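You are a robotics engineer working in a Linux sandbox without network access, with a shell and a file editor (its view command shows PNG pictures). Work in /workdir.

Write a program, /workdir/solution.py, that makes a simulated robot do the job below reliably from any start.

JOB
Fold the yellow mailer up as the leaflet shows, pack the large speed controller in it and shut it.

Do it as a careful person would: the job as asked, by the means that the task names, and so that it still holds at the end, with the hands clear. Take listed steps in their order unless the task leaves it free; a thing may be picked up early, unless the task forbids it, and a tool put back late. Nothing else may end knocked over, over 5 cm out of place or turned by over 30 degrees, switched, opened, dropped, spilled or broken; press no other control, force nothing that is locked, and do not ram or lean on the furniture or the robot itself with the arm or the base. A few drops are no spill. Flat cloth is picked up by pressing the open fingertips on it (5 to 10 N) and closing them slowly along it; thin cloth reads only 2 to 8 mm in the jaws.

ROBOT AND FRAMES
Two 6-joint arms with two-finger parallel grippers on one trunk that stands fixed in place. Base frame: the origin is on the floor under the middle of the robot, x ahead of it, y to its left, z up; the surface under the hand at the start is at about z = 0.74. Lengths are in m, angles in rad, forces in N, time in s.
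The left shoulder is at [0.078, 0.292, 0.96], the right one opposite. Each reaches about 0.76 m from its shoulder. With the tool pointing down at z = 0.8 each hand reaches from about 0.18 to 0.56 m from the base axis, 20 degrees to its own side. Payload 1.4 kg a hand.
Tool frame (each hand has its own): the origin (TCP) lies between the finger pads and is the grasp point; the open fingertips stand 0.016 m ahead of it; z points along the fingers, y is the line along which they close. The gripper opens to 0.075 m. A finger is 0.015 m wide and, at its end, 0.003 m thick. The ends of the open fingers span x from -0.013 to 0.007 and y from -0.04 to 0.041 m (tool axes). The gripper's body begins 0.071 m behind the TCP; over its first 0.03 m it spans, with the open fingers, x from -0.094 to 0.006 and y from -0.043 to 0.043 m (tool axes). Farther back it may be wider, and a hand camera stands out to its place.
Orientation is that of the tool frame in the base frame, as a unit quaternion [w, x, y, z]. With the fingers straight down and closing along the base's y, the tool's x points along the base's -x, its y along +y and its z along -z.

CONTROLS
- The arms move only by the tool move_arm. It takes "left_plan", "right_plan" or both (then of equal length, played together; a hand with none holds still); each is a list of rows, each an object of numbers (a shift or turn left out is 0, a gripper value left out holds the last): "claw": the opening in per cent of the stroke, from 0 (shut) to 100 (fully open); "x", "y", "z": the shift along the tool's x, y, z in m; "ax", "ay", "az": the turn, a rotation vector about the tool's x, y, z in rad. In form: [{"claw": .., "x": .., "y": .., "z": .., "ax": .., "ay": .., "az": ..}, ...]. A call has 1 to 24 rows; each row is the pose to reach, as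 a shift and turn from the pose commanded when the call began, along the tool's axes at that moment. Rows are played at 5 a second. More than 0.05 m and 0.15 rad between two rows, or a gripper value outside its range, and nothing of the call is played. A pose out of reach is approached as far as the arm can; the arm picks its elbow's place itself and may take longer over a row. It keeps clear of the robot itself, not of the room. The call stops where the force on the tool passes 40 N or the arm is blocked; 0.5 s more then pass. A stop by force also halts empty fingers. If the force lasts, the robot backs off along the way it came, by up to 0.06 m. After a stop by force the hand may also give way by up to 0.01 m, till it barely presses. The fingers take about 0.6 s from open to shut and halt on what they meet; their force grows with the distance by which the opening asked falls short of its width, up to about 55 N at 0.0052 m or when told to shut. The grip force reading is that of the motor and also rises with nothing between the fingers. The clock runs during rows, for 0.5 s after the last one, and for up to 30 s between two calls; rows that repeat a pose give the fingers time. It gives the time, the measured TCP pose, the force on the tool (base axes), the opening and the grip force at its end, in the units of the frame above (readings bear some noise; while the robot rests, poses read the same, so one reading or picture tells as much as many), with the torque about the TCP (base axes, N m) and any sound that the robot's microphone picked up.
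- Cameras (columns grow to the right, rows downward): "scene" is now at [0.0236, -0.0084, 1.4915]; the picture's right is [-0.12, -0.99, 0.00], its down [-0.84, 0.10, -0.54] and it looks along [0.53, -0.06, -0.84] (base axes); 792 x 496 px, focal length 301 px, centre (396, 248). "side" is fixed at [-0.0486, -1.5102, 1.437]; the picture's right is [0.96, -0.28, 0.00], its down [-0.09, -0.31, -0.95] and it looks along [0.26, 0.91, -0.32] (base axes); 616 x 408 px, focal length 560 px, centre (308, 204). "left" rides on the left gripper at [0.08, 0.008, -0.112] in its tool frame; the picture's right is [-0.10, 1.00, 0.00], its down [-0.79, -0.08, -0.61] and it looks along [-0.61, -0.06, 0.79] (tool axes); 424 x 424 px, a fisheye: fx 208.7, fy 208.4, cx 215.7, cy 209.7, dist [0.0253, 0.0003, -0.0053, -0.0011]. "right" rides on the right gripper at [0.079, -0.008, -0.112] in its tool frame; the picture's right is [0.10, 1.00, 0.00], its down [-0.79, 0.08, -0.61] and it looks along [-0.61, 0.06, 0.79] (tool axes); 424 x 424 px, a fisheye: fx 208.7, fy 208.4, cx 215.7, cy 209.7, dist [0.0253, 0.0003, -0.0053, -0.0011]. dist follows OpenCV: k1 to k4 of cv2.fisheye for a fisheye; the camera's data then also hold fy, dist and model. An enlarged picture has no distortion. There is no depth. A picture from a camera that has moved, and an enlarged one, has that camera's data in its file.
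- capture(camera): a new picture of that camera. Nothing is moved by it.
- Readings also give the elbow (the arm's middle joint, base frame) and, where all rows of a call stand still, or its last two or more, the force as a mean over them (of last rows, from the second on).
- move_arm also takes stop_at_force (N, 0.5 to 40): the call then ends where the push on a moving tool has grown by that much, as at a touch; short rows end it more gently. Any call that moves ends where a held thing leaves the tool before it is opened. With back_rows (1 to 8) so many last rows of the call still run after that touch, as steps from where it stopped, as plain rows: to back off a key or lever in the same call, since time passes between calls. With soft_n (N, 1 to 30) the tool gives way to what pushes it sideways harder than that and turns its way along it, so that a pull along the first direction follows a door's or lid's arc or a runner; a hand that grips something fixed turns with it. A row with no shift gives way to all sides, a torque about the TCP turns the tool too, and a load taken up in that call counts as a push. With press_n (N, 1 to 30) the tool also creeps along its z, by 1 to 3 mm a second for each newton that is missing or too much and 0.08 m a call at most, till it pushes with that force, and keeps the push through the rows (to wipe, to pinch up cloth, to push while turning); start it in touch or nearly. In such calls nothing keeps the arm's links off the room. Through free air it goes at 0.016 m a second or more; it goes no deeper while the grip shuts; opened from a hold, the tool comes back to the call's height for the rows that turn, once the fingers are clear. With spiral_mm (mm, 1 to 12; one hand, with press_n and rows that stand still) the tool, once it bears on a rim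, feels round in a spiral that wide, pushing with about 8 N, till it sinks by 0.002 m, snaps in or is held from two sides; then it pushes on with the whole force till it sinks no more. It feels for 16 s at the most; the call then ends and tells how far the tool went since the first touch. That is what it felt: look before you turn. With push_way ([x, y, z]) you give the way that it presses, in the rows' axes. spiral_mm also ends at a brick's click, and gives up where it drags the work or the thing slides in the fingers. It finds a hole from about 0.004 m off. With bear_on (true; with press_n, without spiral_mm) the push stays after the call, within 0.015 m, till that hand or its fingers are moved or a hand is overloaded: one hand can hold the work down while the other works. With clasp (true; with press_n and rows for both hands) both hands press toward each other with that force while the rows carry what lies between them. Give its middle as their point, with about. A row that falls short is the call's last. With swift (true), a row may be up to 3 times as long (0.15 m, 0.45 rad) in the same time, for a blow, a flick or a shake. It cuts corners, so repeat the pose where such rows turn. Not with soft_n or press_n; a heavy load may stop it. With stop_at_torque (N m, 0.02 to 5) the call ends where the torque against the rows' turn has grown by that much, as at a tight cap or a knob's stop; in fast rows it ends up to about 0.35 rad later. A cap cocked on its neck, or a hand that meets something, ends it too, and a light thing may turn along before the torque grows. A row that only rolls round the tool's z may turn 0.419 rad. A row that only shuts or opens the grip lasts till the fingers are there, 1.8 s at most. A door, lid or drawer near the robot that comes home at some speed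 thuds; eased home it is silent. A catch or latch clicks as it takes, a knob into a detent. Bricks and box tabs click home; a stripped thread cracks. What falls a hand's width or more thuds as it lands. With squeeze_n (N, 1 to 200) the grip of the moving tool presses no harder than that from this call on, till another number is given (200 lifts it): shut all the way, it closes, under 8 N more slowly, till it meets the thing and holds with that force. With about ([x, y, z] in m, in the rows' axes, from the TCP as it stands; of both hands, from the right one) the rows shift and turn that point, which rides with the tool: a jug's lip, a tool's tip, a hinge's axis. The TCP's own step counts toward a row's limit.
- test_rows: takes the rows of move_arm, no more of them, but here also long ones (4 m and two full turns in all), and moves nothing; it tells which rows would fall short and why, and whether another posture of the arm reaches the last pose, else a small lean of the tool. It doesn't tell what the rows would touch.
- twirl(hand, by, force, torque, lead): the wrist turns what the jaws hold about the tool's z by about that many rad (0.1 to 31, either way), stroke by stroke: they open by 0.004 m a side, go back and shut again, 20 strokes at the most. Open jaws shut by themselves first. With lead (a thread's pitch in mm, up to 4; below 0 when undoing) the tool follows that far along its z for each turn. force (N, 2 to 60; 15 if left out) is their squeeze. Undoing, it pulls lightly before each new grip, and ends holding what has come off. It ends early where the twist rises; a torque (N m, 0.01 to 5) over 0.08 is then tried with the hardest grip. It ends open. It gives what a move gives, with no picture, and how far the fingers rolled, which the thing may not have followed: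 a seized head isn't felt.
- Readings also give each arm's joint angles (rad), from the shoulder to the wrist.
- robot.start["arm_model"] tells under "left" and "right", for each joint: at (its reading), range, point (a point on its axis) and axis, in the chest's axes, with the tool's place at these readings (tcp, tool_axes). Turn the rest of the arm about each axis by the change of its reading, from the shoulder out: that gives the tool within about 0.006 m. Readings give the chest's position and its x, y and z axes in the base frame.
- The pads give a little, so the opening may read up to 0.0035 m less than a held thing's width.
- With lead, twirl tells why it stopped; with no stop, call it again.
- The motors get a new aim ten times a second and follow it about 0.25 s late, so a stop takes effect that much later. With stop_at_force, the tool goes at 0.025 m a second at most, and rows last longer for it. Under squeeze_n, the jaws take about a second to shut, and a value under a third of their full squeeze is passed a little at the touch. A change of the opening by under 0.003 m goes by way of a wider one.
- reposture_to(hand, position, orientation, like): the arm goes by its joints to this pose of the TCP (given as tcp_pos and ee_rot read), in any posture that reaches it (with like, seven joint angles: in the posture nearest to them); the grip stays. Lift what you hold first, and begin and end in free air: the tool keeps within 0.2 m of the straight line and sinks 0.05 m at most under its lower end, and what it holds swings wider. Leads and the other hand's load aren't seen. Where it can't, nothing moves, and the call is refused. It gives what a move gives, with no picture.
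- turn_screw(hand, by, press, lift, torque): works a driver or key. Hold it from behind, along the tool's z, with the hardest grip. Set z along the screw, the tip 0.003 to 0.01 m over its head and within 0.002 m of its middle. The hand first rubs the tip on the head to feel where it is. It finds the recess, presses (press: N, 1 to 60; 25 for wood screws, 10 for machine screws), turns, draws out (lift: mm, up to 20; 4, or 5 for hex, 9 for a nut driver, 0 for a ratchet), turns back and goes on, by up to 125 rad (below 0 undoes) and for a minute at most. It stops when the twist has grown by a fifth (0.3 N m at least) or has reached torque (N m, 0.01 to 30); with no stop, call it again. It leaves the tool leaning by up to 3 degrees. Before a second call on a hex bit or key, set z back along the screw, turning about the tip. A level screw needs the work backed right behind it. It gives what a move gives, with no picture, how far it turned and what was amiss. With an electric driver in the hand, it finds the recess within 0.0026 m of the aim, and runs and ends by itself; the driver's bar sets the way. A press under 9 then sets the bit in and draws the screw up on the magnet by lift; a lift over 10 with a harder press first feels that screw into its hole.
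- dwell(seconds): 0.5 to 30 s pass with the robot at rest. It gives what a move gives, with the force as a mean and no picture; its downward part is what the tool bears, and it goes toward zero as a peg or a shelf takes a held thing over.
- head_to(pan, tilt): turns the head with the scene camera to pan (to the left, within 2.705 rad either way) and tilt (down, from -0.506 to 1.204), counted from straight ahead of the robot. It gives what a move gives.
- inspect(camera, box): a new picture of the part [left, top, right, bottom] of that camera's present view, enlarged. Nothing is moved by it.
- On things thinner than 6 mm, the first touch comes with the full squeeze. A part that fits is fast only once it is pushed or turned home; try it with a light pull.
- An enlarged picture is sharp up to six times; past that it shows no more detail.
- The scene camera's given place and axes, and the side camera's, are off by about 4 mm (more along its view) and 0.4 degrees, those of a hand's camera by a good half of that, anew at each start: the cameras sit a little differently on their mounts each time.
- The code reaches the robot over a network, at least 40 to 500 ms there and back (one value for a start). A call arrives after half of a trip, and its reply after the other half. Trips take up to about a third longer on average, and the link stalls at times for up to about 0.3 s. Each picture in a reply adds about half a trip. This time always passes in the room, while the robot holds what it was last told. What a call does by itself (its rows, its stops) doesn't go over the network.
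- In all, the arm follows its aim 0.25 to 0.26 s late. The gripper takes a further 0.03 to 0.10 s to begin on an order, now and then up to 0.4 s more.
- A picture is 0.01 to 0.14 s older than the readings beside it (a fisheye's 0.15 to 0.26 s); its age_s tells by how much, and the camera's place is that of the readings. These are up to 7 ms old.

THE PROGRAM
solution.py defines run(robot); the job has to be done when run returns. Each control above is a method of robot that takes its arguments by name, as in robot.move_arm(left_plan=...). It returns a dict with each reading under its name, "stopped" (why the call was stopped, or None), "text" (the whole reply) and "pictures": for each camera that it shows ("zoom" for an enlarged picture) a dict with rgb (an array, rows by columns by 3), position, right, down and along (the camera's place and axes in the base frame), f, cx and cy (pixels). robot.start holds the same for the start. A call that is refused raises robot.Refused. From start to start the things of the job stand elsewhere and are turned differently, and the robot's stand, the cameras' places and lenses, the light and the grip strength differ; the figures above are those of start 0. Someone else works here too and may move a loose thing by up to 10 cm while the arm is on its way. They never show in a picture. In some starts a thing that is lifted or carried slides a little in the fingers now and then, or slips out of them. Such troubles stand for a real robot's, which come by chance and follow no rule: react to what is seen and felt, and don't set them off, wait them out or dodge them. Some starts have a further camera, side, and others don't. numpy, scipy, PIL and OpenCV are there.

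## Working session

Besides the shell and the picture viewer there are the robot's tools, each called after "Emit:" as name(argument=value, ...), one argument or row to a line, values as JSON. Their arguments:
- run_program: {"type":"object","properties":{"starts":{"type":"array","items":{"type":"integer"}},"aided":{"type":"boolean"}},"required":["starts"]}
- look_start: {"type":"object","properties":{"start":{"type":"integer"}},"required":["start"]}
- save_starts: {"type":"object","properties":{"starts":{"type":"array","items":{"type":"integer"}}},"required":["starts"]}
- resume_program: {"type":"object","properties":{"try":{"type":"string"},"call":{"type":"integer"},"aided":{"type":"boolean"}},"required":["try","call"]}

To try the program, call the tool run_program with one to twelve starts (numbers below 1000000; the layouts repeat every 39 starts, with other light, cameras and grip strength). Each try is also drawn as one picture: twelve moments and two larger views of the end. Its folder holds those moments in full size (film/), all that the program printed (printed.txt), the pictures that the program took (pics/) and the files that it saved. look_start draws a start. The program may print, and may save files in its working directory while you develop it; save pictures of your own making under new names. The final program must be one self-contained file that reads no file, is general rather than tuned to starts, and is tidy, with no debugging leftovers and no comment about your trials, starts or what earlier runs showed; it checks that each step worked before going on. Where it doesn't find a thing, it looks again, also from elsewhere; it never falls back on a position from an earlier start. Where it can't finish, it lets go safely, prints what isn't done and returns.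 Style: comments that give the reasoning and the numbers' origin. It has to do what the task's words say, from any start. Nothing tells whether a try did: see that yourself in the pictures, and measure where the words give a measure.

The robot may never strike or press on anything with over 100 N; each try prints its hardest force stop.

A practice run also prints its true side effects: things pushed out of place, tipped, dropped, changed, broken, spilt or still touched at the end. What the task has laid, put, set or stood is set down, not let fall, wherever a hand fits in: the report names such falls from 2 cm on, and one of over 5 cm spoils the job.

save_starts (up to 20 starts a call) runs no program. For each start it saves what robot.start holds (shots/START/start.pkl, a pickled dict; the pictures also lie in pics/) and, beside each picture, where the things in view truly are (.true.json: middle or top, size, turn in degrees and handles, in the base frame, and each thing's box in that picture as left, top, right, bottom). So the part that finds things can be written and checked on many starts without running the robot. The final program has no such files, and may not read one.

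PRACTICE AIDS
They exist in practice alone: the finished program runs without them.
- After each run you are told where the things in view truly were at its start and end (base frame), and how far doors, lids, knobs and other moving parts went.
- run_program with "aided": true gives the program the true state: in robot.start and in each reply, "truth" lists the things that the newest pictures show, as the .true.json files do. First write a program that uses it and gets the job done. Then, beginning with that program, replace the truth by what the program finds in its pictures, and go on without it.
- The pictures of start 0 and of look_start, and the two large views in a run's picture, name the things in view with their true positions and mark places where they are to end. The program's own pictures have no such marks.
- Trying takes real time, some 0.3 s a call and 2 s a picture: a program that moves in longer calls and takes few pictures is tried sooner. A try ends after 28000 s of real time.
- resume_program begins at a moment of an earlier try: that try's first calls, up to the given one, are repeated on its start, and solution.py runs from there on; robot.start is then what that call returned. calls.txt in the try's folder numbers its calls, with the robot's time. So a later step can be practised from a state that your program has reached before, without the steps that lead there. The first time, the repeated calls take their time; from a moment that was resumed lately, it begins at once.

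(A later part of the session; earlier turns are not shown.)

```bash
cd /workdir; wc -l src/*.py dev/dev.py; cat b.sh r.sh l.sh d.sh; grep -n "    def \|^def \|^class " src/50_steps.py
```

```text
   396 src/10_core.py
   218 src/20_vision.py
   208 src/30_mailer.py
    84 src/35_table.py
   402 src/40_job.py
   506 src/50_steps.py
    11 src/60_run.py
   152 dev/dev.py
  1977 total
#!/bin/bash
# build a development solution.py; the experiment comes on stdin
cd /workdir; cat src/*.py dev/dev.py - > solution.py; python3 -m py_compile solution.py
#!/bin/bash
# r.sh try call [TRUST] : build a solution that goes on with the job from a checkpoint
printf 'RESUME=("%s",%s);TRUST=%s\ndef experiment(j): j.do_job()\n' $1 $2 ${3:-True} | /workdir/b.sh
python3 -c "
import pickle,lzma;C=pickle.loads(lzma.decompress(open('/workdir/runs/$1/cks.pkl','rb').read()));print('ok' if $2 in C else 'NO CHECKPOINT')"
#!/bin/bash
# l.sh [try] [from] [to]: compact step log
cd /workdir; d=$(ls -d runs/*$1*/ | tail -1)
python3 - $d ${2:-0} ${3:-99999} <<'P'
import sys,re
n=0
for l in open(sys.argv[1]+'log.txt'):
    l=l.rstrip();m=re.match(r'(\d+) ',l)
    if m: n=int(m[1])
    if not int(sys.argv[2])<=n<=int(sys.argv[3]) or ' ctl ' in l: continue
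    l=re.sub(r'ERR\[ ?-?[01]\.\d? +-?[01]\.\d? ?\] -?0\.\d ','',l).replace(' t0 ',' ').replace('the ','').replace(' 0.',' .')
    print(l[:300],end=' ' if '>>' in l else '\n')
P
#!/bin/bash
# d.sh try from to [grep -v pattern]
cd /workdir; awk -v a=$2 -v b=$3 '$1>=a && $1<=b' $(ls -d runs/*$1*/ | tail -1)detail.txt | grep -v "${4:-press\|ready\|lift\|park}" | sed -E 's/\.[0-9]([],])/\1/g; s/\[ +/[/g; s/ +/ /g; s/ -?0 t0 / /; s/:[0-9]*([0-9][0-9][0-9]) /\1 /; s/ g0//' | cut -c1-170
10:def polar(hinge, out, radius, angle, off=0):
15:def inward(out, angle):
20:def on_lid(lid, radius, off=0):
25:def tilted(toward_robot, outward):
30:class Folder(Mover):
33:    def pry(self, h, hinge, out, length, bearing, rest=0, top=28, squeeze=15):
42:        def goal(lean, width, gap, force):
46:        def squeezing(lean):
61:    def loosen(self, h):
65:        def step():
71:    def loosen_back(self):
73:        def step():
78:    def crease(self, h, hinge, out, R, aim, downward):
84:        def goal(angle, force):
98:    def see_wall(self, end):
103:    def raise_front(self):
104:        def pry():
109:        def fold():
110:            def goal(p, push=(0, 0, 0)):
126:        def look():
133:    def raise_back(self):
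135:        def hinge(angle):
138:        def axes(angle):
142:        def goal(angle, radius=163, moment=200, slide=0):
147:        def lift():
161:        def fold():
179:        def look():
185:    def poke_ear(self, h, end):
187:        def axes(angle):
196:        def goal(angle):
213:    def fold_ears(self, h):
214:        def still_out():
217:        def step():
224:        def look():
228:    def square_wall(self, h, end):
233:        def goal(angle, off, force=0):
246:    def raise_side(self, h):
248:        def goal(p, push=(0, 0, 0)):
259:    def roll_goal(self, h, angle):
279:    def latch(self, h):
281:        def goal(z, gap, down=0, lean=-2):
295:    def fold_side(self, h):
296:        def folds(outer, top, inner):
299:        def step():
325:        def look():
331:    def fold_wing(self, h):
333:        def axes(angle):
337:        def sweep(angle):
343:        def pinch(gap, force=0, x=50):
346:        def step():
363:    def pack(self):
364:        def is_inside():
368:        def step():
382:        def look():
388:    def plant_backstop(self):
396:    def clear_backstop(self):
402:    def fold_flap(self):
407:        def goal(angle, gap, effort=0, radius=7):
412:        def step():
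430:    def straddle(self, lid, flap, push=(0, 0), radius=30, off=3):
439:    def felt_lid(self):
444:    def tuck(self):
446:        def on_top(lid, gap, tilt, down, back=0):
480:    def shut(self):
481:        def look():
487:    def do_job(self):
```

```bash
cd /workdir; n=$(grep -n "def plant_backstop" src/50_steps.py | cut -d: -f1); sed -n "$n,\$p" src/50_steps.py
```

```text
    def plant_backstop(self):
        """Stand the left fingers on the table behind the box, which is too light to stay put."""
        stop = self.at("left", (8, 62, 5), hand(270, 50, 1))
        self.swing(self.beside(stop, (170, 20, 60)))
        self.move(100, [self.beside(stop, (20, 20, 20)), stop.but(6 * Z)], free=True)
        self.settle("left")
        self.move(15, [stop.but(push=-force * Z) for force in (0, 6, 12)])

    def clear_backstop(self):
        stop = self.arms["left"].goal
        self.lift("left", by=8)
        self.move(100, [self.beside(stop, (20, 20, 20)), self.beside(stop, (170, 20, 60))])
        self.ready()

    def fold_flap(self):
        """Take the tuck flap between the fingers and turn it forward about its crease.

        It is bent no further than the tuck needs, since its spring is what holds the lid shut.
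        """
        def goal(angle, gap, effort=0, radius=7):
            crease = (-15, np.interp(angle, (25, 80), (58, 68)), 154)
            return self.at("right", polar(crease, Y, radius, 90 + angle), tilted(angle, 38), gap,
                           1.5 * effort * (Y - Z))

        def step():
            self.plant_backstop()
            self.swing(self.beside(goal(8, 50), (100, 0, 40)))
            self.move(80, [self.beside(goal(8, 50), (20, 0, 30)), goal(8, 50)], free=True)
            self.move(60, [goal(8, gap) for gap in (40, 30, 22, 15, 10, 6)])
            self.folds["flap"] = 45
            top = next((angle for angle in (80, 77, 74) if self.reach(goal(angle, 0)) is not None),
                       70)
            self.move(70, [goal(25, 4.5, 0.5)] + [goal(angle, 4.5, 1) for angle in (40, 55, top)])
            self.wait(2)
            self.move(70, [goal(55, 6, 0.5), goal(44, 12)])
            self.grip("right", 25)
            self.move(70, goal(44, 25, radius=75))
            self.move(120, self.beside(goal(44, 25, radius=75), (130, -30, 0)))
            self.clear_backstop()
        self.ensure("fold the tuck flap", lambda: self.folds["flap"] > 33, step,
                    lambda: self.see(angles("lid", -12, 45), angles("flap", 0, 70)))

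    def straddle(self, lid, flap, push=(0, 0), radius=30, off=3):
        """The front finger on the flap and, once the lid leans, the rear finger on the lid."""
        tilt = np.interp(lid, (0, 35, 55, 72), (20, 5, 8, 20))
        p, normal = polar(on_lid(lid, 99.6), Y, radius, 90 + lid + flap, off), inward(Y, 90 + lid)
        gap = (on_lid(lid, 0, 2) - p) @ normal / (turn(X, tilt) @ Y @ normal)
        gap += np.interp(flap, (74, 97), (25, 0))
        return self.at("right", p, tilted(tilt, 24), np.clip(gap, 35, STROKE), (0, *push),
                       finger=-Y)

    def felt_lid(self):
        """The lid's angle, from where the rear finger stands on it."""
        _, y, z = self.tips("right", finger=Y) - on_lid(0, 0)
        return np.degrees(np.arctan2(-y, z - 2))

    def tuck(self):
        """Draw the lid down by its flap, steer the flap inside the front wall, and press home."""
        def on_top(lid, gap, tilt, down, back=0):
            return self.at("right", on_lid(lid, 68, 3), tilted(tilt, 24), gap, (0, back, -down),
                           finger=Y)
        rest, bent = self.folds["back"] + self.folds["lid"] - 90, self.folds["flap"]
        self.plant_backstop()
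        over = self.straddle(rest, bent, radius=45, off=35)
        self.swing(self.beside(over, (130, -30, 10)))
        self.move(100, [over] + [self.straddle(rest, bent, off=off) for off in (22, 9)], free=True)
        self.settle("right")
        self.move(30, [self.straddle(rest + 1, bent + 3),
                       self.straddle(rest + 8, bent + 16, (-0.5, -1.5))])
        # The flap's edge passes the wall's top with the lid at 64 degrees, and is inside it
        # if bent by over 104.  What the hand lags by at each stage adds to its push.
        more = np.zeros(2)
        for lid, flap, push in ((15, 74, (0, -3)), (27, 84, (1, -3)), (38, 97, (1.8, -3)),
                                (48, 110, (2.2, -3)), (57, 116, (2.2, -3)), (70, 114, (2.2, -5.5)),
                                (71, 114, (2.2, -6.5)), (72, 114, (2.2, -8)), (72, 114, (2.2, -11))):
            if flap > bent + 20 and self.felt_lid() < 66.5:
                self.move(30, self.straddle(max(lid, rest + 10), flap, push + more))
                arm = self.arms["right"]
                more += ((arm.goal.p - arm.pose()[0]) @ self.place.R)[1:] * (60, 100)
        # Tipping the hand back draws the front finger up out of the box before it opens.
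        lid = max(self.felt_lid() + 3, 72)
        self.folds.update(lid=91, flap=88)
        self.move(30, [on_top(lid, 54, 10, 6, 2), on_top(lid, 62, 0, 6, 1),
                       on_top(lid + 2, 70, -3, 6, 0.5), on_top(92, 70, -8, 10, 0.5)])
        self.wait(2)
        self.lift("right", by=25)
        # The flap has pressed the front wall outward on its way down: stand it up again.
        self.move(80, [self.at("right", (-25, -95, z), tilted(20, 24)) for z in (85, 42)])
        self.move(25, self.at("right", (-25, -52, 42), tilted(20, 24), push=2 * Y))
        self.move(80, [self.at("right", p, tilted(20, 24)) for p in ((-25, -85, 50), (90, -90, 90))])
        self.clear_backstop()

    def shut(self):
        def look():
            self.see([{"lid": lid, "flap": flap} for lid in range(-6, 70, 4)
                      for flap in range(30, 100, 8)]
                     + [{"lid": lid, "flap": 178 - lid} for lid in range(70, 95, 3)])
        self.ensure("shut the lid", lambda: self.folds["lid"] > 85, self.tuck, look, 4)

    def do_job(self):
        self.survey()
        front, back, rest = self.stations()
        self.lay_out(front, [back, rest])
        self.loosen_back()
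        for h in HANDS:
            self.loosen(h)
        self.raise_front()
        self.shift(back)
        self.raise_back()
        self.shift(rest)
        for fold in (self.fold_ears, self.fold_side, self.fold_wing):
            self.find_controller()
            self.clear_controller([], [self.place])
            for h in ("right", "left"):
                fold(h)
        self.pack()
        self.fold_flap()
        self.shut()
        self.park()
```

```bash
cd /workdir; cat src/10_core.py
```

```text
"""Fold the yellow roll-end mailer, pack the speed controller in it and shut it."""
import re
from contextlib import suppress
from functools import cache
from itertools import product

import cv2
import numpy as np
from scipy.ndimage import gaussian_filter1d
from scipy.optimize import least_squares
from scipy.spatial.transform import Rotation

MM = 1e-3
TABLE = 0.74            # height of the table top, from the robot's description
HANDS = ("left", "right")
OTHER = {"left": "right", "right": "left"}
SIDE = {"left": -1, "right": 1}
STROKE = 75.0           # mm between the fully open fingers
X, Y, Z = np.eye(3)


class Failed(Exception):
    """A step that could not be done; the text says which."""


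# ---------------------------------------------------------------- geometry

def unit(v):
    v = np.asarray(v, float)
    return v / (np.linalg.norm(v, axis=-1, keepdims=True) + 1e-12)


def skew(a):
    return np.array([[0, -a[2], a[1]], [a[2], 0, -a[0]], [-a[1], a[0], 0]])


def rot(vector):
    """Rotation matrix of a rotation vector."""
    return cv2.Rodrigues(np.asarray(vector, float))[0]


def rotvec(matrix):
    return Rotation.from_matrix(matrix).as_rotvec()


def turn(axis, degrees):
    return rot(np.asarray(axis) * np.radians(degrees))


def from_quaternion(q):
    return Rotation.from_quat([q[1], q[2], q[3], q[0]]).as_matrix()


def wrap(degrees):
    return (degrees + 180) % 360 - 180


# ---------------------------------------------------------------- one arm

JOINTS = [0, 1, 3, 4, 5, 6]             # the third of the seven readings is a dummy
TIP = np.array([0, 0, 16 * MM])         # the fingertips' end in the tool frame
# Joint servo stiffness (N m/rad): the wrist is much softer than the rest.
STIFFNESS = np.array([80., 80, 80, 10, 10, 10])
# How far (rad) a joint trails its command through friction, going up and going down, and
# how much more per N m that it bears.  Typical readings; each arm refines them from its own.
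TRAIL = np.array([[6.5, 6, 2, 17, 19, 13], [6.5, 10, 9, 16, 18, 14]]) * MM
TRAIL_PER_LOAD = np.array([0, 2.3, 2.3, 0, 0, 0]) * MM
WRIST_LAG = np.array([0, 0, 0, 0.4, 0.4, 0.4])  # rows by which a joint lags behind the others
# Typical difference between a joint and its motor's reading: sag per N m of weight,
# wind-up per rad of trail, and play (rad).  Calibration adds what differs from these.
SAG = np.array([0, 1, 1, 15, 15, 15]) * MM
WIND_UP = -np.array([0.1, 0.08, 0.05, 0.15, 0.15, 0.15])
PLAY = -np.array([2.3, 0, 0, 1, 1.5, 2.5]) * MM
PLAY_TRAIL = np.array([2.5, 2.5, 2.5, 5, 5, 5]) * MM
MIN_ELBOW = 0.55        # the elbow is straight at 0.24 rad, and the arm erratic near there


def winding(trail):
    """The trail that counts for wind-up: in the wrist, only a fifth of what exceeds friction."""
    return trail - np.repeat([0, 0.8], 3) * (trail - np.clip(trail, -0.03, 0.03))


class Arm:
    """Kinematics of one arm and a learnt correction from its readings to its true pose.

    Poses are those of the fingertips' end.  "Joints" without more said are free of
    wind-up and play: what the motors would read if they pushed neither way.
    """

    def __init__(self, start, name):
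        self.name = name
        model = start["arm_model"][name]
        axes, origin = np.array(start["chest axes"]).T, np.array(start["chest position"])
        self.q0 = np.array(model["at"])[JOINTS]
        self.limits = np.array(model["range"])[JOINTS] + [0.07, -0.07]  # room for the lead
        self.limits[2, 0] = MIN_ELBOW
        self.points = np.array(model["point"])[JOINTS] @ axes.T + origin
        self.axes = unit(np.array(model["axis"])[JOINTS] @ axes.T)
        self.R0 = rot(rotvec(axes @ np.array(model["tool_axes"]).T))
        self.p0 = axes @ np.array(model["tcp"]) + origin + self.R0 @ TIP
        camera = Picture(start["pictures"][name])
        self.mount = self.R0.T @ (camera.p - self.p0), self.R0.T @ camera.R
        self.reading = self.q0.copy()
        self.command = self.q0.copy()
        self.stopped = False        # since a stop, the command is known only roughly
        self.trail = TRAIL.copy()
        self.gap = STROKE
        self.width = start[name + "_width"] / MM
        self.force = np.zeros(3)
        self.sightings = []
        self.errors = np.zeros(self.error_terms(self.q0, np.zeros(6))[2].shape[1])
        self.goal = Goal(name, *self.pose(), self.gap)

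    def chain(self, q):
        """Nominal tip pose, Jacobian and joint places at the joint angles q."""
        R, t = np.eye(3), np.zeros(3)
        axes, points = np.empty((6, 3)), np.empty((6, 3))
        for i in range(6):
            axes[i], points[i] = R @ self.axes[i], R @ self.points[i] + t
            R = R @ rot(self.axes[i] * (q[i] - self.q0[i]))
            t = points[i] - R @ self.points[i]
        p = R @ self.p0 + t
        return p, R @ self.R0, np.vstack([np.cross(axes, p - points).T, axes.T]), points

    @staticmethod
    def weight(p, R, J, at):
        """The torque (N m) of the arm's weight on each joint, from what chain gives."""
        masses = ((1.5, (at[1] + at[2]) / 2), (1.0, (at[2] + at[3]) / 2), (0.45, at[4]),
                  (0.4, at[5]), (0.7, p + R @ [-0.044, 0, -0.105]))     # kg, rough guesses
        weight = np.zeros(6)
        for link, (mass, place) in enumerate(masses, start=2):
            moments = np.cross(place - at[:link], -9.81 * mass * Z)
            weight[:link] += np.sum(moments * J[3:, :link].T, axis=1)
        return weight

    def lead(self, q, way, push):
        """How far the command must lie from q to overcome friction this way and to push."""
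        p, R, J, at = self.chain(q)
        load = J[:3].T @ push / STIFFNESS
        # The robot counts as blocked when some 0.14 m or 0.45 rad off its command.
        load /= max(1, np.linalg.norm(J[:3] @ load) / 0.105, np.linalg.norm(J[3:] @ load) / 0.33)
        borne = np.abs(load * STIFFNESS - self.weight(p, R, J, at))
        return load + way * (np.where(way > 0, *self.trail) + TRAIL_PER_LOAD * borne)

    def error_terms(self, q, trail):
        """The expected pose at readings q, and how each unknown error would shift it.

        Columns are scaled to the size that each error may have: the camera's mount (six
        columns, which move the camera alone), the joints' zeros, the arm's foot, the two
        long links, and the joints' sag, wind-up and play.
        """
        p, R, J, at = self.chain(q)
        weight = self.weight(p, R, J, at)
        play, trail = np.tanh(trail / PLAY_TRAIL), winding(trail)
        shift = J @ (SAG * weight + WIND_UP * trail + PLAY * play)
        nil = np.zeros((3, 3))
        terms = np.hstack([
            np.block([[R * 2.2 * MM, skew(R @ self.mount[0]) @ R * 0.004], [nil, R * 0.004]]),
            J * [0.015, 0.015, 0.015, 0.04, 0.04, 0.04],
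            np.block([[np.eye(3) * 0.01, -skew(p - at[0]) * 0.01], [nil, np.eye(3) * 0.01]]),
            np.vstack([np.diff(at[1:4], axis=0).T * 0.005, nil[:, :2]]),
            J * weight * SAG * 0.5, J * trail * 0.05, J * play * PLAY * 0.5])
        return p + shift[:3], rot(shift[3:]) @ R, terms, J

    def true_pose(self, q, trail=np.zeros(6)):
        p, R, terms, J = self.error_terms(q, trail)
        shift = terms[:, 6:] @ self.errors[6:]
        return p + shift[:3], rot(shift[3:]) @ R, J

    def pose(self):
        """Where the fingertips are now."""
        return self.true_pose(self.reading, self.command - self.reading)[:2]

    def camera_pose(self):
        p, R, terms, _ = self.error_terms(self.reading, self.command - self.reading)
        shift = terms @ self.errors
        R = rot(shift[3:]) @ R
        return p + shift[:3] + R @ self.mount[0], R @ self.mount[1]

    def slack(self, trail):
        """By how much the joints differ from their readings at this trail."""
        return ((WIND_UP + 0.05 * self.errors[-12:-6]) * winding(trail)
                + PLAY * (1 + 0.5 * self.errors[-6:]) * np.tanh(trail / PLAY_TRAIL))

    def joints(self):
        return self.reading + self.slack(self.command - self.reading)

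    def learn(self, camera_p, camera_R):
        """Refine the errors with one measured pose of the hand's camera (ridge regression)."""
        p, R, terms, _ = self.error_terms(self.reading, self.command - self.reading)
        seen_R = camera_R @ self.mount[1].T
        miss = np.r_[camera_p - seen_R @ self.mount[0] - p, rotvec(seen_R @ R.T)]
        scale = 1 / np.repeat([0.6 * MM, 0.003], 3)     # scatter that the model leaves
        self.sightings.append((terms * scale[:, None], miss * scale))
        A, b = (np.concatenate(part) for part in zip(*self.sightings))
        self.errors = np.linalg.solve(A.T @ A + np.eye(A.shape[1]), A.T @ b)

    def solve(self, p, R, seed):
        """Joints that truly put the tips at (p, R), or None where there are none."""
        q = np.array(seed)
        for _ in range(30):
            now_p, now_R, J = self.true_pose(q)
            miss = np.r_[p - now_p, rotvec(R @ now_R.T)]
            step = np.linalg.solve(J.T @ J + 1e-6 * np.eye(6), J.T @ miss)
            q += step * min(1, 0.4 / (np.abs(step).max() + 1e-12))
            if np.abs(miss).max() < 5e-4:
                inside = np.all(q > self.limits[:, 0]) and np.all(q < self.limits[:, 1])
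                return q if inside else None
            q[2] = max(q[2], 0.35)
        return None


class Goal:
    """A pose for a hand's fingertips, the gap (mm) between them and a force (N) to exert."""

    def __init__(self, hand, p, R, gap=0, push=(0, 0, 0)):
        self.hand, self.R, self.gap = hand, R, gap
        self.p, self.push = np.array(p, float), np.array(push, float)

    def but(self, shift=(0, 0, 0), **changes):
        """The same goal, shifted by so many mm and with these fields changed."""
        return Goal(**{**vars(self), "p": self.p + np.asarray(shift) * MM, **changes})

    def toward(self, other, part):
        return other.but(p=self.p + part * (other.p - self.p),
                         R=rot(part * rotvec(other.R @ self.R.T)) @ self.R,
                         push=self.push + part * (other.push - self.push))


# ---------------------------------------------------------------- both arms in motion

class Motion:
    """Plays paths of the fingertips, leading each joint by its friction."""

    def __init__(self, robot):
        self.robot = robot
        self.arms = {name: Arm(robot.start, name) for name in HANDS}
        self.options = {}           # for the next call of move_arm
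        self.heard = []
        self.carrying = False

    def reach(self, goal, seed=None):
        arm = self.arms[goal.hand]
        return arm.solve(goal.p, goal.R, arm.joints() if seed is None else seed)

    def must_reach(self, goal, seed=None):
        joints = self.reach(goal, seed)
        if joints is None:
            raise Failed(f"the {goal.hand} hand cannot reach {goal.p.round(3).tolist()}")
        return joints

    def move(self, speed, *paths, free=False):
        """Take a hand along straight lines through a list of goals, at speed mm/s.

        The paths of two hands have equally many goals and keep step.
        """
        paths = [[path] if isinstance(path, Goal) else path for path in paths]
        arms = [self.arms[path[0].hand] for path in paths]
        tracks = [[(arm.joints(), arm.goal)] for arm in arms]
        for goals in zip(*paths):
            legs = [(track[-1][1], goal) for track, goal in zip(tracks, goals)]
            # A turn counts as the way of a point 100 mm from the tips; rows last 0.2 s.
            rows = max(max(np.linalg.norm(b.p - a.p) / (0.2 * speed * MM),
                           np.linalg.norm(rotvec(b.R @ a.R.T)) / min(0.002 * speed, 0.12))
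                       for a, b in legs)
            rows = max(1, int(np.ceil(rows - 0.1)))
            for track, (a, b) in zip(tracks, legs):
                for row in range(1, rows + 1):
                    between = a.toward(b, row / rows)
                    track.append((self.must_reach(between, track[-1][0]), between))
        self.follow({arm.name: track[1:] for arm, track in zip(arms, tracks)}, free)

    def swing(self, *goals):
        """Take hands through free air to their goals, joint by joint."""
        ways = [(goal, self.arms[goal.hand].joints(), self.must_reach(goal)) for goal in goals]
        rows = 3 + int(max(np.linalg.norm(end - now) for _, now, end in ways) / 0.16)
        parts = (1 - np.cos(np.pi * np.arange(1, rows + 1) / rows)) / 2
        self.follow({goal.hand: [(now + part * (end - now), goal) for part in parts]
                     for goal, now, end in ways}, free=True)
        for goal in goals:
            if self.arms[goal.hand].stopped:
                self.restate_command(goal.hand)

    def grip(self, h, gap, **options):
        """Work the fingers alone."""
        arm = self.arms[h]
        arm.goal = arm.goal.but(gap=gap)
        self.play({h: [(arm.command, gap)]}, **options)

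    def wait(self, seconds):
        self.read(self.robot.dwell(seconds=seconds))

    def restate_command(self, h):
        """Rows count from the last command, which a stop resets: give it again outright."""
        arm = self.arms[h]
        p, R = arm.chain(arm.command)[:2]
        try:
            self.read(self.robot.reposture_to(
                hand=h, position=(p - R @ TIP).tolist(),
                orientation=np.roll(Rotation.from_matrix(R).as_quat(), 1).tolist()))
            arm.stopped = False
        except self.robot.Refused:
            pass            # nothing has moved; the next swing tries again

    def settle(self, *hands, within=1.2):
        """Repeat the last goals till the tips are within so many mm of them."""
        for _ in range(3):
            arms = [self.arms[h] for h in hands]
            off = [a.goal for a in arms if np.linalg.norm(a.pose()[0] - a.goal.p) > within * MM]
            if off:
                self.move(60, *off, free=True)

    def follow(self, tracks, free):
        """Turn joint tracks into commands that allow for friction and force, and play them.

        Where a track ends in free air, what it misses by corrects the arm's idea of friction.
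        """
        plans, last_ways = {}, {}
        for h, track in tracks.items():
            arm = self.arms[h]
            # A first row takes up the slack; the last step is eased out and then held.
            track = [(arm.joints(), arm.goal.but(gap=track[0][1].gap))] + track
            track.insert(-1, (0.25 * track[-2][0] + 0.75 * track[-1][0], track[-1][1]))
            rates = np.gradient([q for q, _ in track], axis=0)
            ways = np.clip(rates / 0.0005, -1, 1)
            rates[[0, -1]] = 0
            plans[h] = []
            for (q, goal), way, rate in zip(track, ways, rates):
                lead = arm.lead(q, way, goal.push)
                plans[h].append((q + lead - arm.slack(lead) + WRIST_LAG * rate, goal.gap))
            plans[h].append(plans[h][-1])
            arm.goal, last_ways[h] = track[-1][1], ways[-1]
        count = len(next(iter(plans.values())))
        for part in np.array_split(np.arange(count), -(-count // 24)):
            self.play({h: [plan[i] for i in part] for h, plan in plans.items()})
        for h, way in last_ways.items() if free else ():
            short = np.clip((tracks[h][-1][0] - self.arms[h].joints()) * way, -0.008, 0.008)
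            self.arms[h].trail += 0.4 * short * [way == 1, way == -1]

    def play(self, plans, **options):
        """One call of move_arm with rows given as (commanded joints, gap)."""
        calls = {}
        for h, plan in plans.items():
            arm = self.arms[h]
            p0, R0 = arm.chain(arm.command)[:2]
            calls[h + "_plan"] = rows = []
            for q, gap in plan:
                p, R = arm.chain(q)[:2]
                step = np.r_[R0.T @ (p - R @ TIP - p0) + TIP, rotvec(R0.T @ R)]
                rows.append(dict(zip(("x", "y", "z", "ax", "ay", "az"), map(float, step))))
                if gap != arm.gap:
                    rows[-1]["claw"], arm.gap = float(100 * gap / STROKE), gap
                # Swift rows may turn by over 0.15 rad, which a change of lead can need.
                if np.linalg.norm(rotvec(arm.chain(arm.command)[1].T @ R)) > 0.145 or \
                        np.linalg.norm(arm.chain(arm.command)[0] - p) > 0.045:
                    options["swift"] = True
                arm.command = q
        reply = self.robot.move_arm(**calls, **options, **self.options)
        self.options = {}
        self.read(reply)
        self.heard += re.findall(r"heard: (\w+)", reply["text"])
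        if reply["stopped"] or "out of reach" in reply["text"]:
            # A stop resets the commands of both arms, also of one that only holds.
            row = re.search(r"row (\d+)", str(reply["stopped"]))
            rest = {h: plan[int(row.group(1)) - 1 if row else -1:] or plan[-1:]
                    for h, plan in plans.items()}
            count = len(next(iter(rest.values())))
            for h, arm in self.arms.items():
                rest.setdefault(h, [(arm.command, arm.gap)] * count)
                arm.command, arm.stopped = arm.reading.copy(), True
            if "held thing left" in str(reply["stopped"]) and not self.carrying:
                # Card that gives way between the fingers reads as a lost thing: go on.
                return self.resume(rest)
            for arm in self.arms.values():
                arm.goal = Goal(arm.name, *arm.pose(), arm.gap)
            raise Failed(reply["stopped"] or "a hand fell short")

    def resume(self, plans):
        """After a stop, build the lead up again over a few rows, and play what was left."""
        ramps = {}
        for h, plan in plans.items():
            arm, (q, gap) = self.arms[h], plan[0]
            ramps[h] = [(arm.command + part * (q - arm.command), gap) for part in (0.2, 0.6, 1)]
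            arm.gap = None
        self.play(ramps)
        self.play(plans)

    def read(self, reply):
        for h, arm in self.arms.items():
            # The TCP's place is given ten times finer than the joint angles: use both.
            q = np.array(reply[h + "_joint angles"])[JOINTS]
            p, R, J, _ = arm.chain(q)
            miss = np.array(reply[h + "_tcp_pos"]) + R @ TIP - p
            arm.reading = q + J[:3].T @ np.linalg.solve(J[:3] @ J[:3].T + 0.01 * np.eye(3), miss)
            arm.width = reply[h + "_width"] / MM
            arm.force = np.array(reply[h + "_contact_force"])
```

```bash
cd /workdir; cat src/40_job.py
```

```text
# ---------------------------------------------------------------- looking and plain moves

def hand(bearing, outward=0, backward=0):
    """A hand's axes in the mailer's frame.

    It points down with its camera toward bearing (degrees from x: 270 is toward the robot, 360
    outward); then its body leans by so many degrees toward x and toward y.  The fingers are
    straight on the camera's side and widen by 94 mm on the other, so that side needs room.
    """
    return rot(np.radians([-backward, outward, 0])) @ turn(Z, bearing) @ np.diag([1.0, -1, -1])


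def angles(name, low, high):
    """Choices for one fold, for Bench.see."""
    return [{name: angle} for angle in range(low, high + 1, 3)]


class Bench(Motion):
    """Knows where things are, and how to put the hands on them."""

    def __init__(self, robot):
        super().__init__(robot)
        self.scene = self.table = self.place = self.controller = None
        self.scene_error = np.zeros(6)
        self.folds = dict.fromkeys(PANELS, 0.0)

    def overview(self):
        self.scene = Picture(self.robot.capture(camera="scene")["pictures"]["scene"])
        self.scene.nudge(self.scene_error)
        return self.scene

    def close_up(self, points, margin):
        """An enlarged scene picture that holds these base-frame points."""
        pixels = self.scene.project(points)
        low = np.clip(pixels.min(axis=0) - margin, 0, self.scene.size - 20)
        high = np.clip(pixels.max(axis=0) + margin, low + 20, self.scene.size)
        reply = self.robot.inspect(camera="scene", box=[int(v) for v in (*low, *high)])
        picture = Picture(reply["pictures"]["zoom"])
        picture.nudge(self.scene_error)
        return picture

    def hand_picture(self, h):
        picture = Picture(self.robot.capture(camera=h)["pictures"][h])
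        picture.p, picture.R = self.arms[h].camera_pose()
        return picture

    def spot_mailer(self):
        """The mailer's rough place, anywhere on the table."""
        return match_silhouette(self.overview(), is_yellow, panel_corners(self.folds), MIDDLE,
                                range(-180, 180, 3), 480, 5)[1]

    def find_blank(self):
        """Find the flat blank, and correct the scene camera by it."""
        self.scene_error = np.zeros(6)
        place = self.spot_mailer()
        picture = self.close_up(place.to_base(RIM_POINTS), 12)
        p, R = picture.p, picture.R
        place, share = fit_blank(picture, place, (30, 15, 6, 3), free_camera=True)
        if share < 0.3:
            raise Failed("the flat mailer is not to be seen")
        self.place, self.scene_error = place, np.r_[picture.p - p, rotvec(picture.R @ R.T)]

    def find_controller(self):
        """Find the controller anywhere on the table; if need be, with the hands elsewhere."""
        for aside in (None, 0.52, 0.3):
            if aside:
                self.park(aside=aside)
            rough = spot_controller(self.overview())
            picture = self.close_up(rough.to_base(CONTROLLER), 45)
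            self.controller = fit_controller(picture, rough, 40)
            if self.controller:
                return
        raise Failed("the speed controller is not to be seen")

    def see(self, *choices):
        """Measure the mailer's place and folds; each of choices lists folds to pick from."""
        corners = np.vstack([np.vstack(panel_corners({**self.folds, **choice}))
                             for choice in [{}] + sum(choices, [])[::5]])
        # A crease that has never been bent stays flat; a bent one is slack by some degrees.
        doubts = {name: 8 if abs(angle) > 2 else 1 for name, angle in self.folds.items()}
        doubts["floor"] = 3 if 2 < self.folds["back"] < 70 else 0.1
        for aside in (None, 0.38, 0.52):
            if aside:
                self.park(aside=aside)
                self.place = self.spot_mailer()
            picture = self.close_up(self.place.to_base(corners), 20)
            view = fit_mailer(picture, self.place, {**self.folds, "floor": 0}, doubts, choices)
            if view.share_found() > 0.4:
                self.place, self.folds = view.place, view.folds
                return
        raise Failed("the mailer is not to be seen as it should be")

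    def calibrate(self, h):
        """Learn an arm's errors from what its camera sees of the flat blank in varied poses."""
        arm = self.arms[h]
        arm.sightings = []
        for x, y, z, bearing, outward, backward in (
                (0, 60, 130, 290, 0, 0), (30, 20, 110, 340, 35, 0), (-20, 80, 90, 270, 10, -20),
                (60, 0, 90, 300, 40, 10), (0, 30, 80, 360, 0, 10), (80, 60, 90, 320, 20, -25),
                (20, 60, 80, 250, 30, 0), (0, 20, 70, 310, 10, 0), (100, 0, 80, 270, 0, -10)):
            goal = self.at(h, (x, y, z), hand(bearing, outward, backward))
            if self.reach(goal) is not None:
                self.swing(goal)
                picture = self.hand_picture(h)
                reaches = (25, 14, 7, 3, 3) if len(arm.sightings) < 2 else (10, 5, 3, 3)
                if fit_camera(picture, self.place, reaches) > 100:
                    arm.learn(picture.p, picture.R)
        self.park(h)

    def at(self, h, p, R, gap=0, push=(0, 0, 0), finger=None):
        """A goal in the mailer's frame, given as for the right hand and mirrored for the left.

        With finger, p is not between the fingertips but on the one that lies that way.
        """
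        if finger is not None:
            p = p - R[:, 1] * np.sign(R[:, 1] @ finger) * gap / 2
        mirror = np.array([SIDE[h], 1, 1])
        R = mirror[:, None] * R * [1, SIDE[h], 1]
        return Goal(h, self.place.to_base(mirror * p), self.place.R @ R, gap,
                    self.place.R @ (mirror * push))

    def tips(self, h, finger=(0, 0, 0)):
        """Where a hand's fingertips are, or one of them, in the terms of at."""
        (p, R), mirror = self.arms[h].pose(), np.array([SIDE[h], 1, 1])
        across = R[:, 1] @ self.place.R * mirror
        return (self.place.to_own(p) * mirror
                + across * np.sign(across @ finger) * self.arms[h].width / 2)

    def beside(self, goal, shift):
        """A goal without force, shifted from this one in the terms of at."""
        return goal.but(self.place.R @ np.multiply(shift, [SIDE[goal.hand], 1, 1]), push=(0, 0, 0))

    def park(self, *hands, aside=0.38):
        """Take the hands well out of the scene camera's way."""
        self.swing(*(Goal(h, [0.25, -SIDE[h] * aside, 0.98], hand(180)) for h in hands or HANDS))

    def ready(self, *hands):
        """Hold the hands beside the mailer, clear of its raised lid and of the view on it."""
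        self.swing(*(self.at(h, (230, -30, 120), hand(360, 25, -10)) for h in hands or HANDS))

    def press(self, force, *goals, above=45, within=5):
        """Set hands down from above, gently, and then bear down with force."""
        self.swing(*(goal.but(above * Z) for goal in goals))
        doubt = 6 if self.arms[goals[0].hand].sightings else 14
        self.move(70, *(goal.but(doubt * Z) for goal in goals), free=True)
        self.settle(*(goal.hand for goal in goals), within=within)
        self.move(15, *([goal.but(push=-part * force * Z) for part in (0, 0.5, 1)]
                        for goal in goals))

    def lift(self, *hands, by=50):
        """Ease off, then rise."""
        goals = [self.arms[h].goal for h in hands]
        self.move(70, *([goal.but(push=goal.push * part) for part in (0.6, 0.3, 0.1, 0)]
                        + [self.beside(goal, by * Z)] for goal in goals))

    def work(self, speed, path, brace=0.6):
        """Move one hand while the other, bearing on the mailer, takes up its sideways push."""
        held = self.arms[OTHER[path[0].hand]].goal
        self.move(speed, path,
                  [held.but(push=[*-brace * goal.push[:2], held.push[2]]) for goal in path])

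    def back_off(self):
        """After trouble: set down what is carried, let go, and draw the hands up and aside."""
        self.options = {"squeeze_n": 200}
        for h, arm in sorted(self.arms.items(), key=lambda item: -item[1].pose()[0][2]):
            now = Goal(h, *arm.pose(), arm.gap)
            if self.carrying and arm.width > 30:
                self.carrying = False
                now = now.but(p=[*now.p[:2], TABLE + 12 * MM])
                self.options["stop_at_force"] = 12
                with suppress(Failed):
                    self.move(25, now)
            gap = min(STROKE, arm.width + 20) if arm.width > 1.5 else 0
            with suppress(Failed):
                self.move(60, [now.but(gap=gap), now.but(-40 * now.R[:, 2], gap=gap)])
                self.move(60, now.but(-90 * now.R[:, 2], gap=gap))
        self.carrying = False
        self.ready() if self.folds["back"] > 20 else self.park()

    def ensure(self, what, done, step, look, tries=3):
        """Do a step and look at the outcome, again if need be, till it is done."""
        trouble = "it did not stay so"
        for _ in range(tries):
            if done():
                return
            try:
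                step()
            except (Failed, self.robot.Refused) as error:
                trouble = error
                self.back_off()
            look()
        if not done():
            raise Failed(f"could not {what}: {trouble}")


# ---------------------------------------------------------------- making room

# Places on the flat blank (mm) where a fingertip has card for 22 mm all round.
SPOTS = np.array([(x, y, 6) for x in range(-165, 166, 15) for y in range(-80, 230, 15)
                  if cv2.pointPolygonTest(OUTLINE, (x, y), True) > 22])
# Round the mailer, the hands and their cameras come lower than the controller's top in here.
ELBOW_ROOM = np.array([(0, -200, 0), (380, -200, 0), (380, 60, 0), (300, 110, 0), (0, 110, 0)])
# Corners of a hand's body and camera (mm, from the fingertips, in the tool's axes).
HAND_CORNERS = np.array([(x, side * y, z) for side in (-1, 1) for x, y, z in
                         ((6, 63, -78), (-94, 63, -78), (100, 20, -120), (100, 20, -152))])


def clears_deck(goal):
    """The arms stand on a deck that reaches to x = 0.15 m and up to z = 0.89 m."""
    corners = goal.p + HAND_CORNERS * MM @ goal.R.T
    return np.all((corners[:, 0] > 0.17) | (corners[:, 2] > 0.92))


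class Mover(Bench):
    """Slides the mailer and carries the controller."""

    def slide_path(self, h, spots, places):
        """Goals that take a fingertip along with the mailer, from the best spot that allows it."""
        middle = places[len(places) // 2]
        # Far apart and on either side of the card's middle, the hands turn it most surely.
        ideal = middle.origin - SIDE[h] * 0.125 * Y
        distances = np.linalg.norm(middle.to_base(spots) - ideal, axis=1)
        for spot, roll, lean in product(spots[np.argsort(distances)[:np.sum(distances < 0.085)]],
                                        (90, 60), (35, 48)):
            R = turn(Z, -90) @ hand(270 + roll * SIDE[h], lean * SIDE[h], -8)
            path = [Goal(h, place.to_base(spot), R) for place in places]
            if all(goal.p[0] > self.table.near + 0.025 and clears_deck(goal)
                   and SIDE[h] * (place.y - goal.p[1]) > 0.06
                   for goal, place in zip(path, places)) \
                    and all(self.reach(goal.but(45 * Z)) is not None for goal in path):
                return path
        return None

    def slide(self, places, spots):
        """Press on the card with both hands, and slide it as far along places as they reach.

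        Fingers grip card twice as well as card grips the table, so it follows them.
        """
        for count in range(min(len(places), 8), 1, -1):
            paths = [self.slide_path(h, spots, places[:count]) for h in HANDS]
            if all(paths):
                break
        else:
            raise Failed("the hands do not reach the mailer")
        self.press(7, *(path[0] for path in paths))
        arms = self.arms.values()
        ends = [arm.pose()[0] + path[-1].p - path[0].p for arm, path in zip(arms, paths)]
        ways = [unit(np.gradient([goal.p for goal in path], axis=0)) for path in paths]
        self.move(40, *([goal.but(push=4 * way - 7 * Z) for goal, way in zip(*both)]
                        for both in zip(paths, ways)))
        for _ in range(2):      # the soft arms stop short, by 6 mm for each newton that they lack
            lags = [(end - arm.pose()[0]) * [1, 1, 0] / MM for arm, end in zip(arms, ends)]
            if np.abs(lags).max() > 3:
                self.move(40, *(arm.goal.but(push=arm.goal.push + lag / 7)
                                for arm, lag in zip(arms, lags)))
        self.lift(*HANDS)
        self.place = places[count - 1]

    def grasps(self, place, leans, quarters=range(4)):
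        """Goals for the open right hand round the controller at place, the handiest first."""
        toward_foot = self.arms["right"].points[0] - place.origin
        home = np.degrees(np.arctan2(toward_foot[1], toward_foot[0]))
        options = []
        for lean in leans:
            for quarter in quarters:
                way = turn(Z, place.yaw + 90 * quarter)
                # Low on its base, and off its middle toward the straight side of the fingers.
                goal = Goal("right", place.origin + way @ [9 * MM, 0, 10 * MM],
                            way @ hand(0, lean), STROKE)
                if clears_deck(goal) and all(self.reach(goal.but(up * Z)) is not None
                                             for up in (0, 65)):
                    awkward = abs(wrap(place.yaw + 90 * quarter - home)) + 2 * abs(lean - 30)
                    options.append((awkward + 30 * (quarter % 2), lean, goal))
        return [option[1:] for option in sorted(options, key=lambda option: option[0])]

    def pick_controller(self, leans):
        """Grip the controller and lift it clear of the table; gives the hand's lean."""
        options = self.grasps(self.controller, leans)
        if not options:
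            raise Failed("the speed controller is out of reach")
        lean, goal = options[0]
        self.swing(goal.but(65 * Z))
        # It may have been moved meanwhile, so the hand's own camera has the last word.
        seen = fit_controller(self.hand_picture("right"), self.controller, 25)
        if not seen:
            raise Failed("the speed controller is no longer where it was")
        change = turn(Z, wrap(2 * (seen.yaw - self.controller.yaw)) / 2)
        goal = goal.but(p=seen.origin + change @ (goal.p - self.controller.origin),
                        R=change @ goal.R)
        self.move(60, goal.but(40 * Z), free=True)
        self.settle("right")
        self.move(35, goal)
        self.grip("right", 0, squeeze_n=35)
        if not 38 < self.arms["right"].width < 62:      # it is 46 mm wide and 58 mm long
            raise Failed("the fingers missed the speed controller")
        self.carrying = True
        self.move(40, goal.but(18 * Z, gap=0))
        return lean

    def set_controller_down(self, goal):
        self.move(40, goal.but(10 * Z, gap=0))
        self.move(15, [goal.but(gap=0), goal.but(gap=0, push=-4 * Z)])
        self.carrying = False
        gap = min(STROKE, self.arms["right"].width + 18)
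        self.options = {"squeeze_n": 200}
        self.move(15, goal.but(gap=0))
        self.grip("right", gap)
        self.move(60, goal.but(65 * Z, gap=gap))

    def clearance(self, route, stations):
        """For each cell of the table, how far (mm) it is from the card's way and the work."""
        parts = [place.to_base(part) for place in route for part in panel_corners({})]
        needed = self.table.mask(parts + [place.to_base(ELBOW_ROOM) for place in stations])
        return cv2.distanceTransform(1 - needed, cv2.DIST_L2, 5) * Table.CELL

    def clear_controller(self, route, stations):
        """Set the controller aside if it is in the way, or awkward to pack from where it lies."""
        clearance = self.clearance(route, stations)

        def is_aside():
            cell = np.linalg.norm(self.table.grid - self.controller.origin, axis=-1).argmin()
            return clearance.flat[cell] > 40 and self.grasps(self.controller, [30])

        def set_aside():
            lean = self.pick_controller([30, 15, 0, -30, 42, 52])
            # The clearest free spot in reach; 40 mm clear the controller's corners.
            free = cv2.distanceTransform(np.uint8(~self.table.taken), cv2.DIST_L2, 5) * Table.CELL
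            room, spots = np.minimum(clearance, free)[::3, ::3], self.table.grid[::3, ::3]
            far = np.linalg.norm((spots - self.arms["right"].points[0])[..., :2], axis=-1)
            handy = (far > 0.25) & (far < 0.46 + 0.2 * np.sin(np.radians(lean)))
            merit = np.minimum(room, 55) - 50 * np.linalg.norm(spots - [0.5, -0.1, TABLE], axis=-1)
            handy &= np.minimum(free, self.clearance([self.place], []))[::3, ::3] > 45
            for x, y, _ in spots[handy][np.argsort(-merit[handy])[:100]]:
                for _, goal in self.grasps(Place(x, y, 190), [lean], [0]):
                    self.move(80, goal.but(18 * Z, gap=0))
                    self.set_controller_down(goal)
                    return self.park("right")
            raise Failed("there is no free spot in reach")
        self.ensure("set the speed controller aside", is_aside, set_aside, self.find_controller, 5)

    def survey(self):
        """Find the blank, the controller and the room on the table; look round if need be."""
        self.park()
        for pan in (0, 0.4, -0.4):
            self.robot.head_to(pan=pan, tilt=1.05)
            with suppress(Failed):
                self.find_blank()
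                self.find_controller()
                self.table = Table(self.scene, self.place, self.controller)
                return
        raise Failed("could not find the flat mailer and the speed controller")

    def stations(self):
        """Where to lay the mailer for its front wall, for its back wall, and for the rest.

        Both hands reach all of it when its lid points away from the robot and it lies a little
        to the left; the fingers need 215 mm of bare table beside its middle.
        """
        y = max(0.065, self.table.right + 0.215)
        behind = np.array([(x, 290 if x < 0 else 270, 0) for x in range(-180, 71, 10)])
        farthest = 0.36 + self.table.room_behind(Place(0.36, y, -90).to_base(behind))
        # The finger that pries the front wall must be well on the table or well off its edge.
        front = max(min(0.35, farthest), self.table.near + 0.125)
        if front > 0.38:
            front = self.table.near + 0.072
        return (Place(front, y, -90), Place(np.clip(farthest, 0.28, front), y, -90),
                Place(0.395, 0.065, -87))

    def lay_out(self, station, later):
        """Bring the flat blank to its station, and calibrate both arms on it."""
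        def stroke():
            route = self.table.route(self.place, station)
            self.clear_controller(route, [station, *later])
            self.slide(route, SPOTS)
            self.park()

        def look():
            self.find_blank()
            self.find_controller()
        for _ in range(3):
            self.ensure("slide the mailer into reach", lambda: self.place.near(station, 10, 4),
                        stroke, look, 9)
            self.clear_controller([station], [station, *later])
            for h in HANDS:
                self.calibrate(h)
            before = self.place
            self.see()
            if self.place.near(before, 3, 1) and all(len(arm.sightings) >= 5
                                                     for arm in self.arms.values()):
                return
            look()
        raise Failed("could not calibrate the hands on the flat mailer")

    def shift(self, station):
        """Slide the partly folded mailer by its side walls, which still lie flat."""
        def stroke():
            self.slide([self.place, station], np.array([(-118, -10, 6), (118, -10, 6)]))
            self.ready()
        self.ensure("slide the mailer on", lambda: self.place.near(station, 10, 3.5),
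                    stroke, self.see, 4)
```

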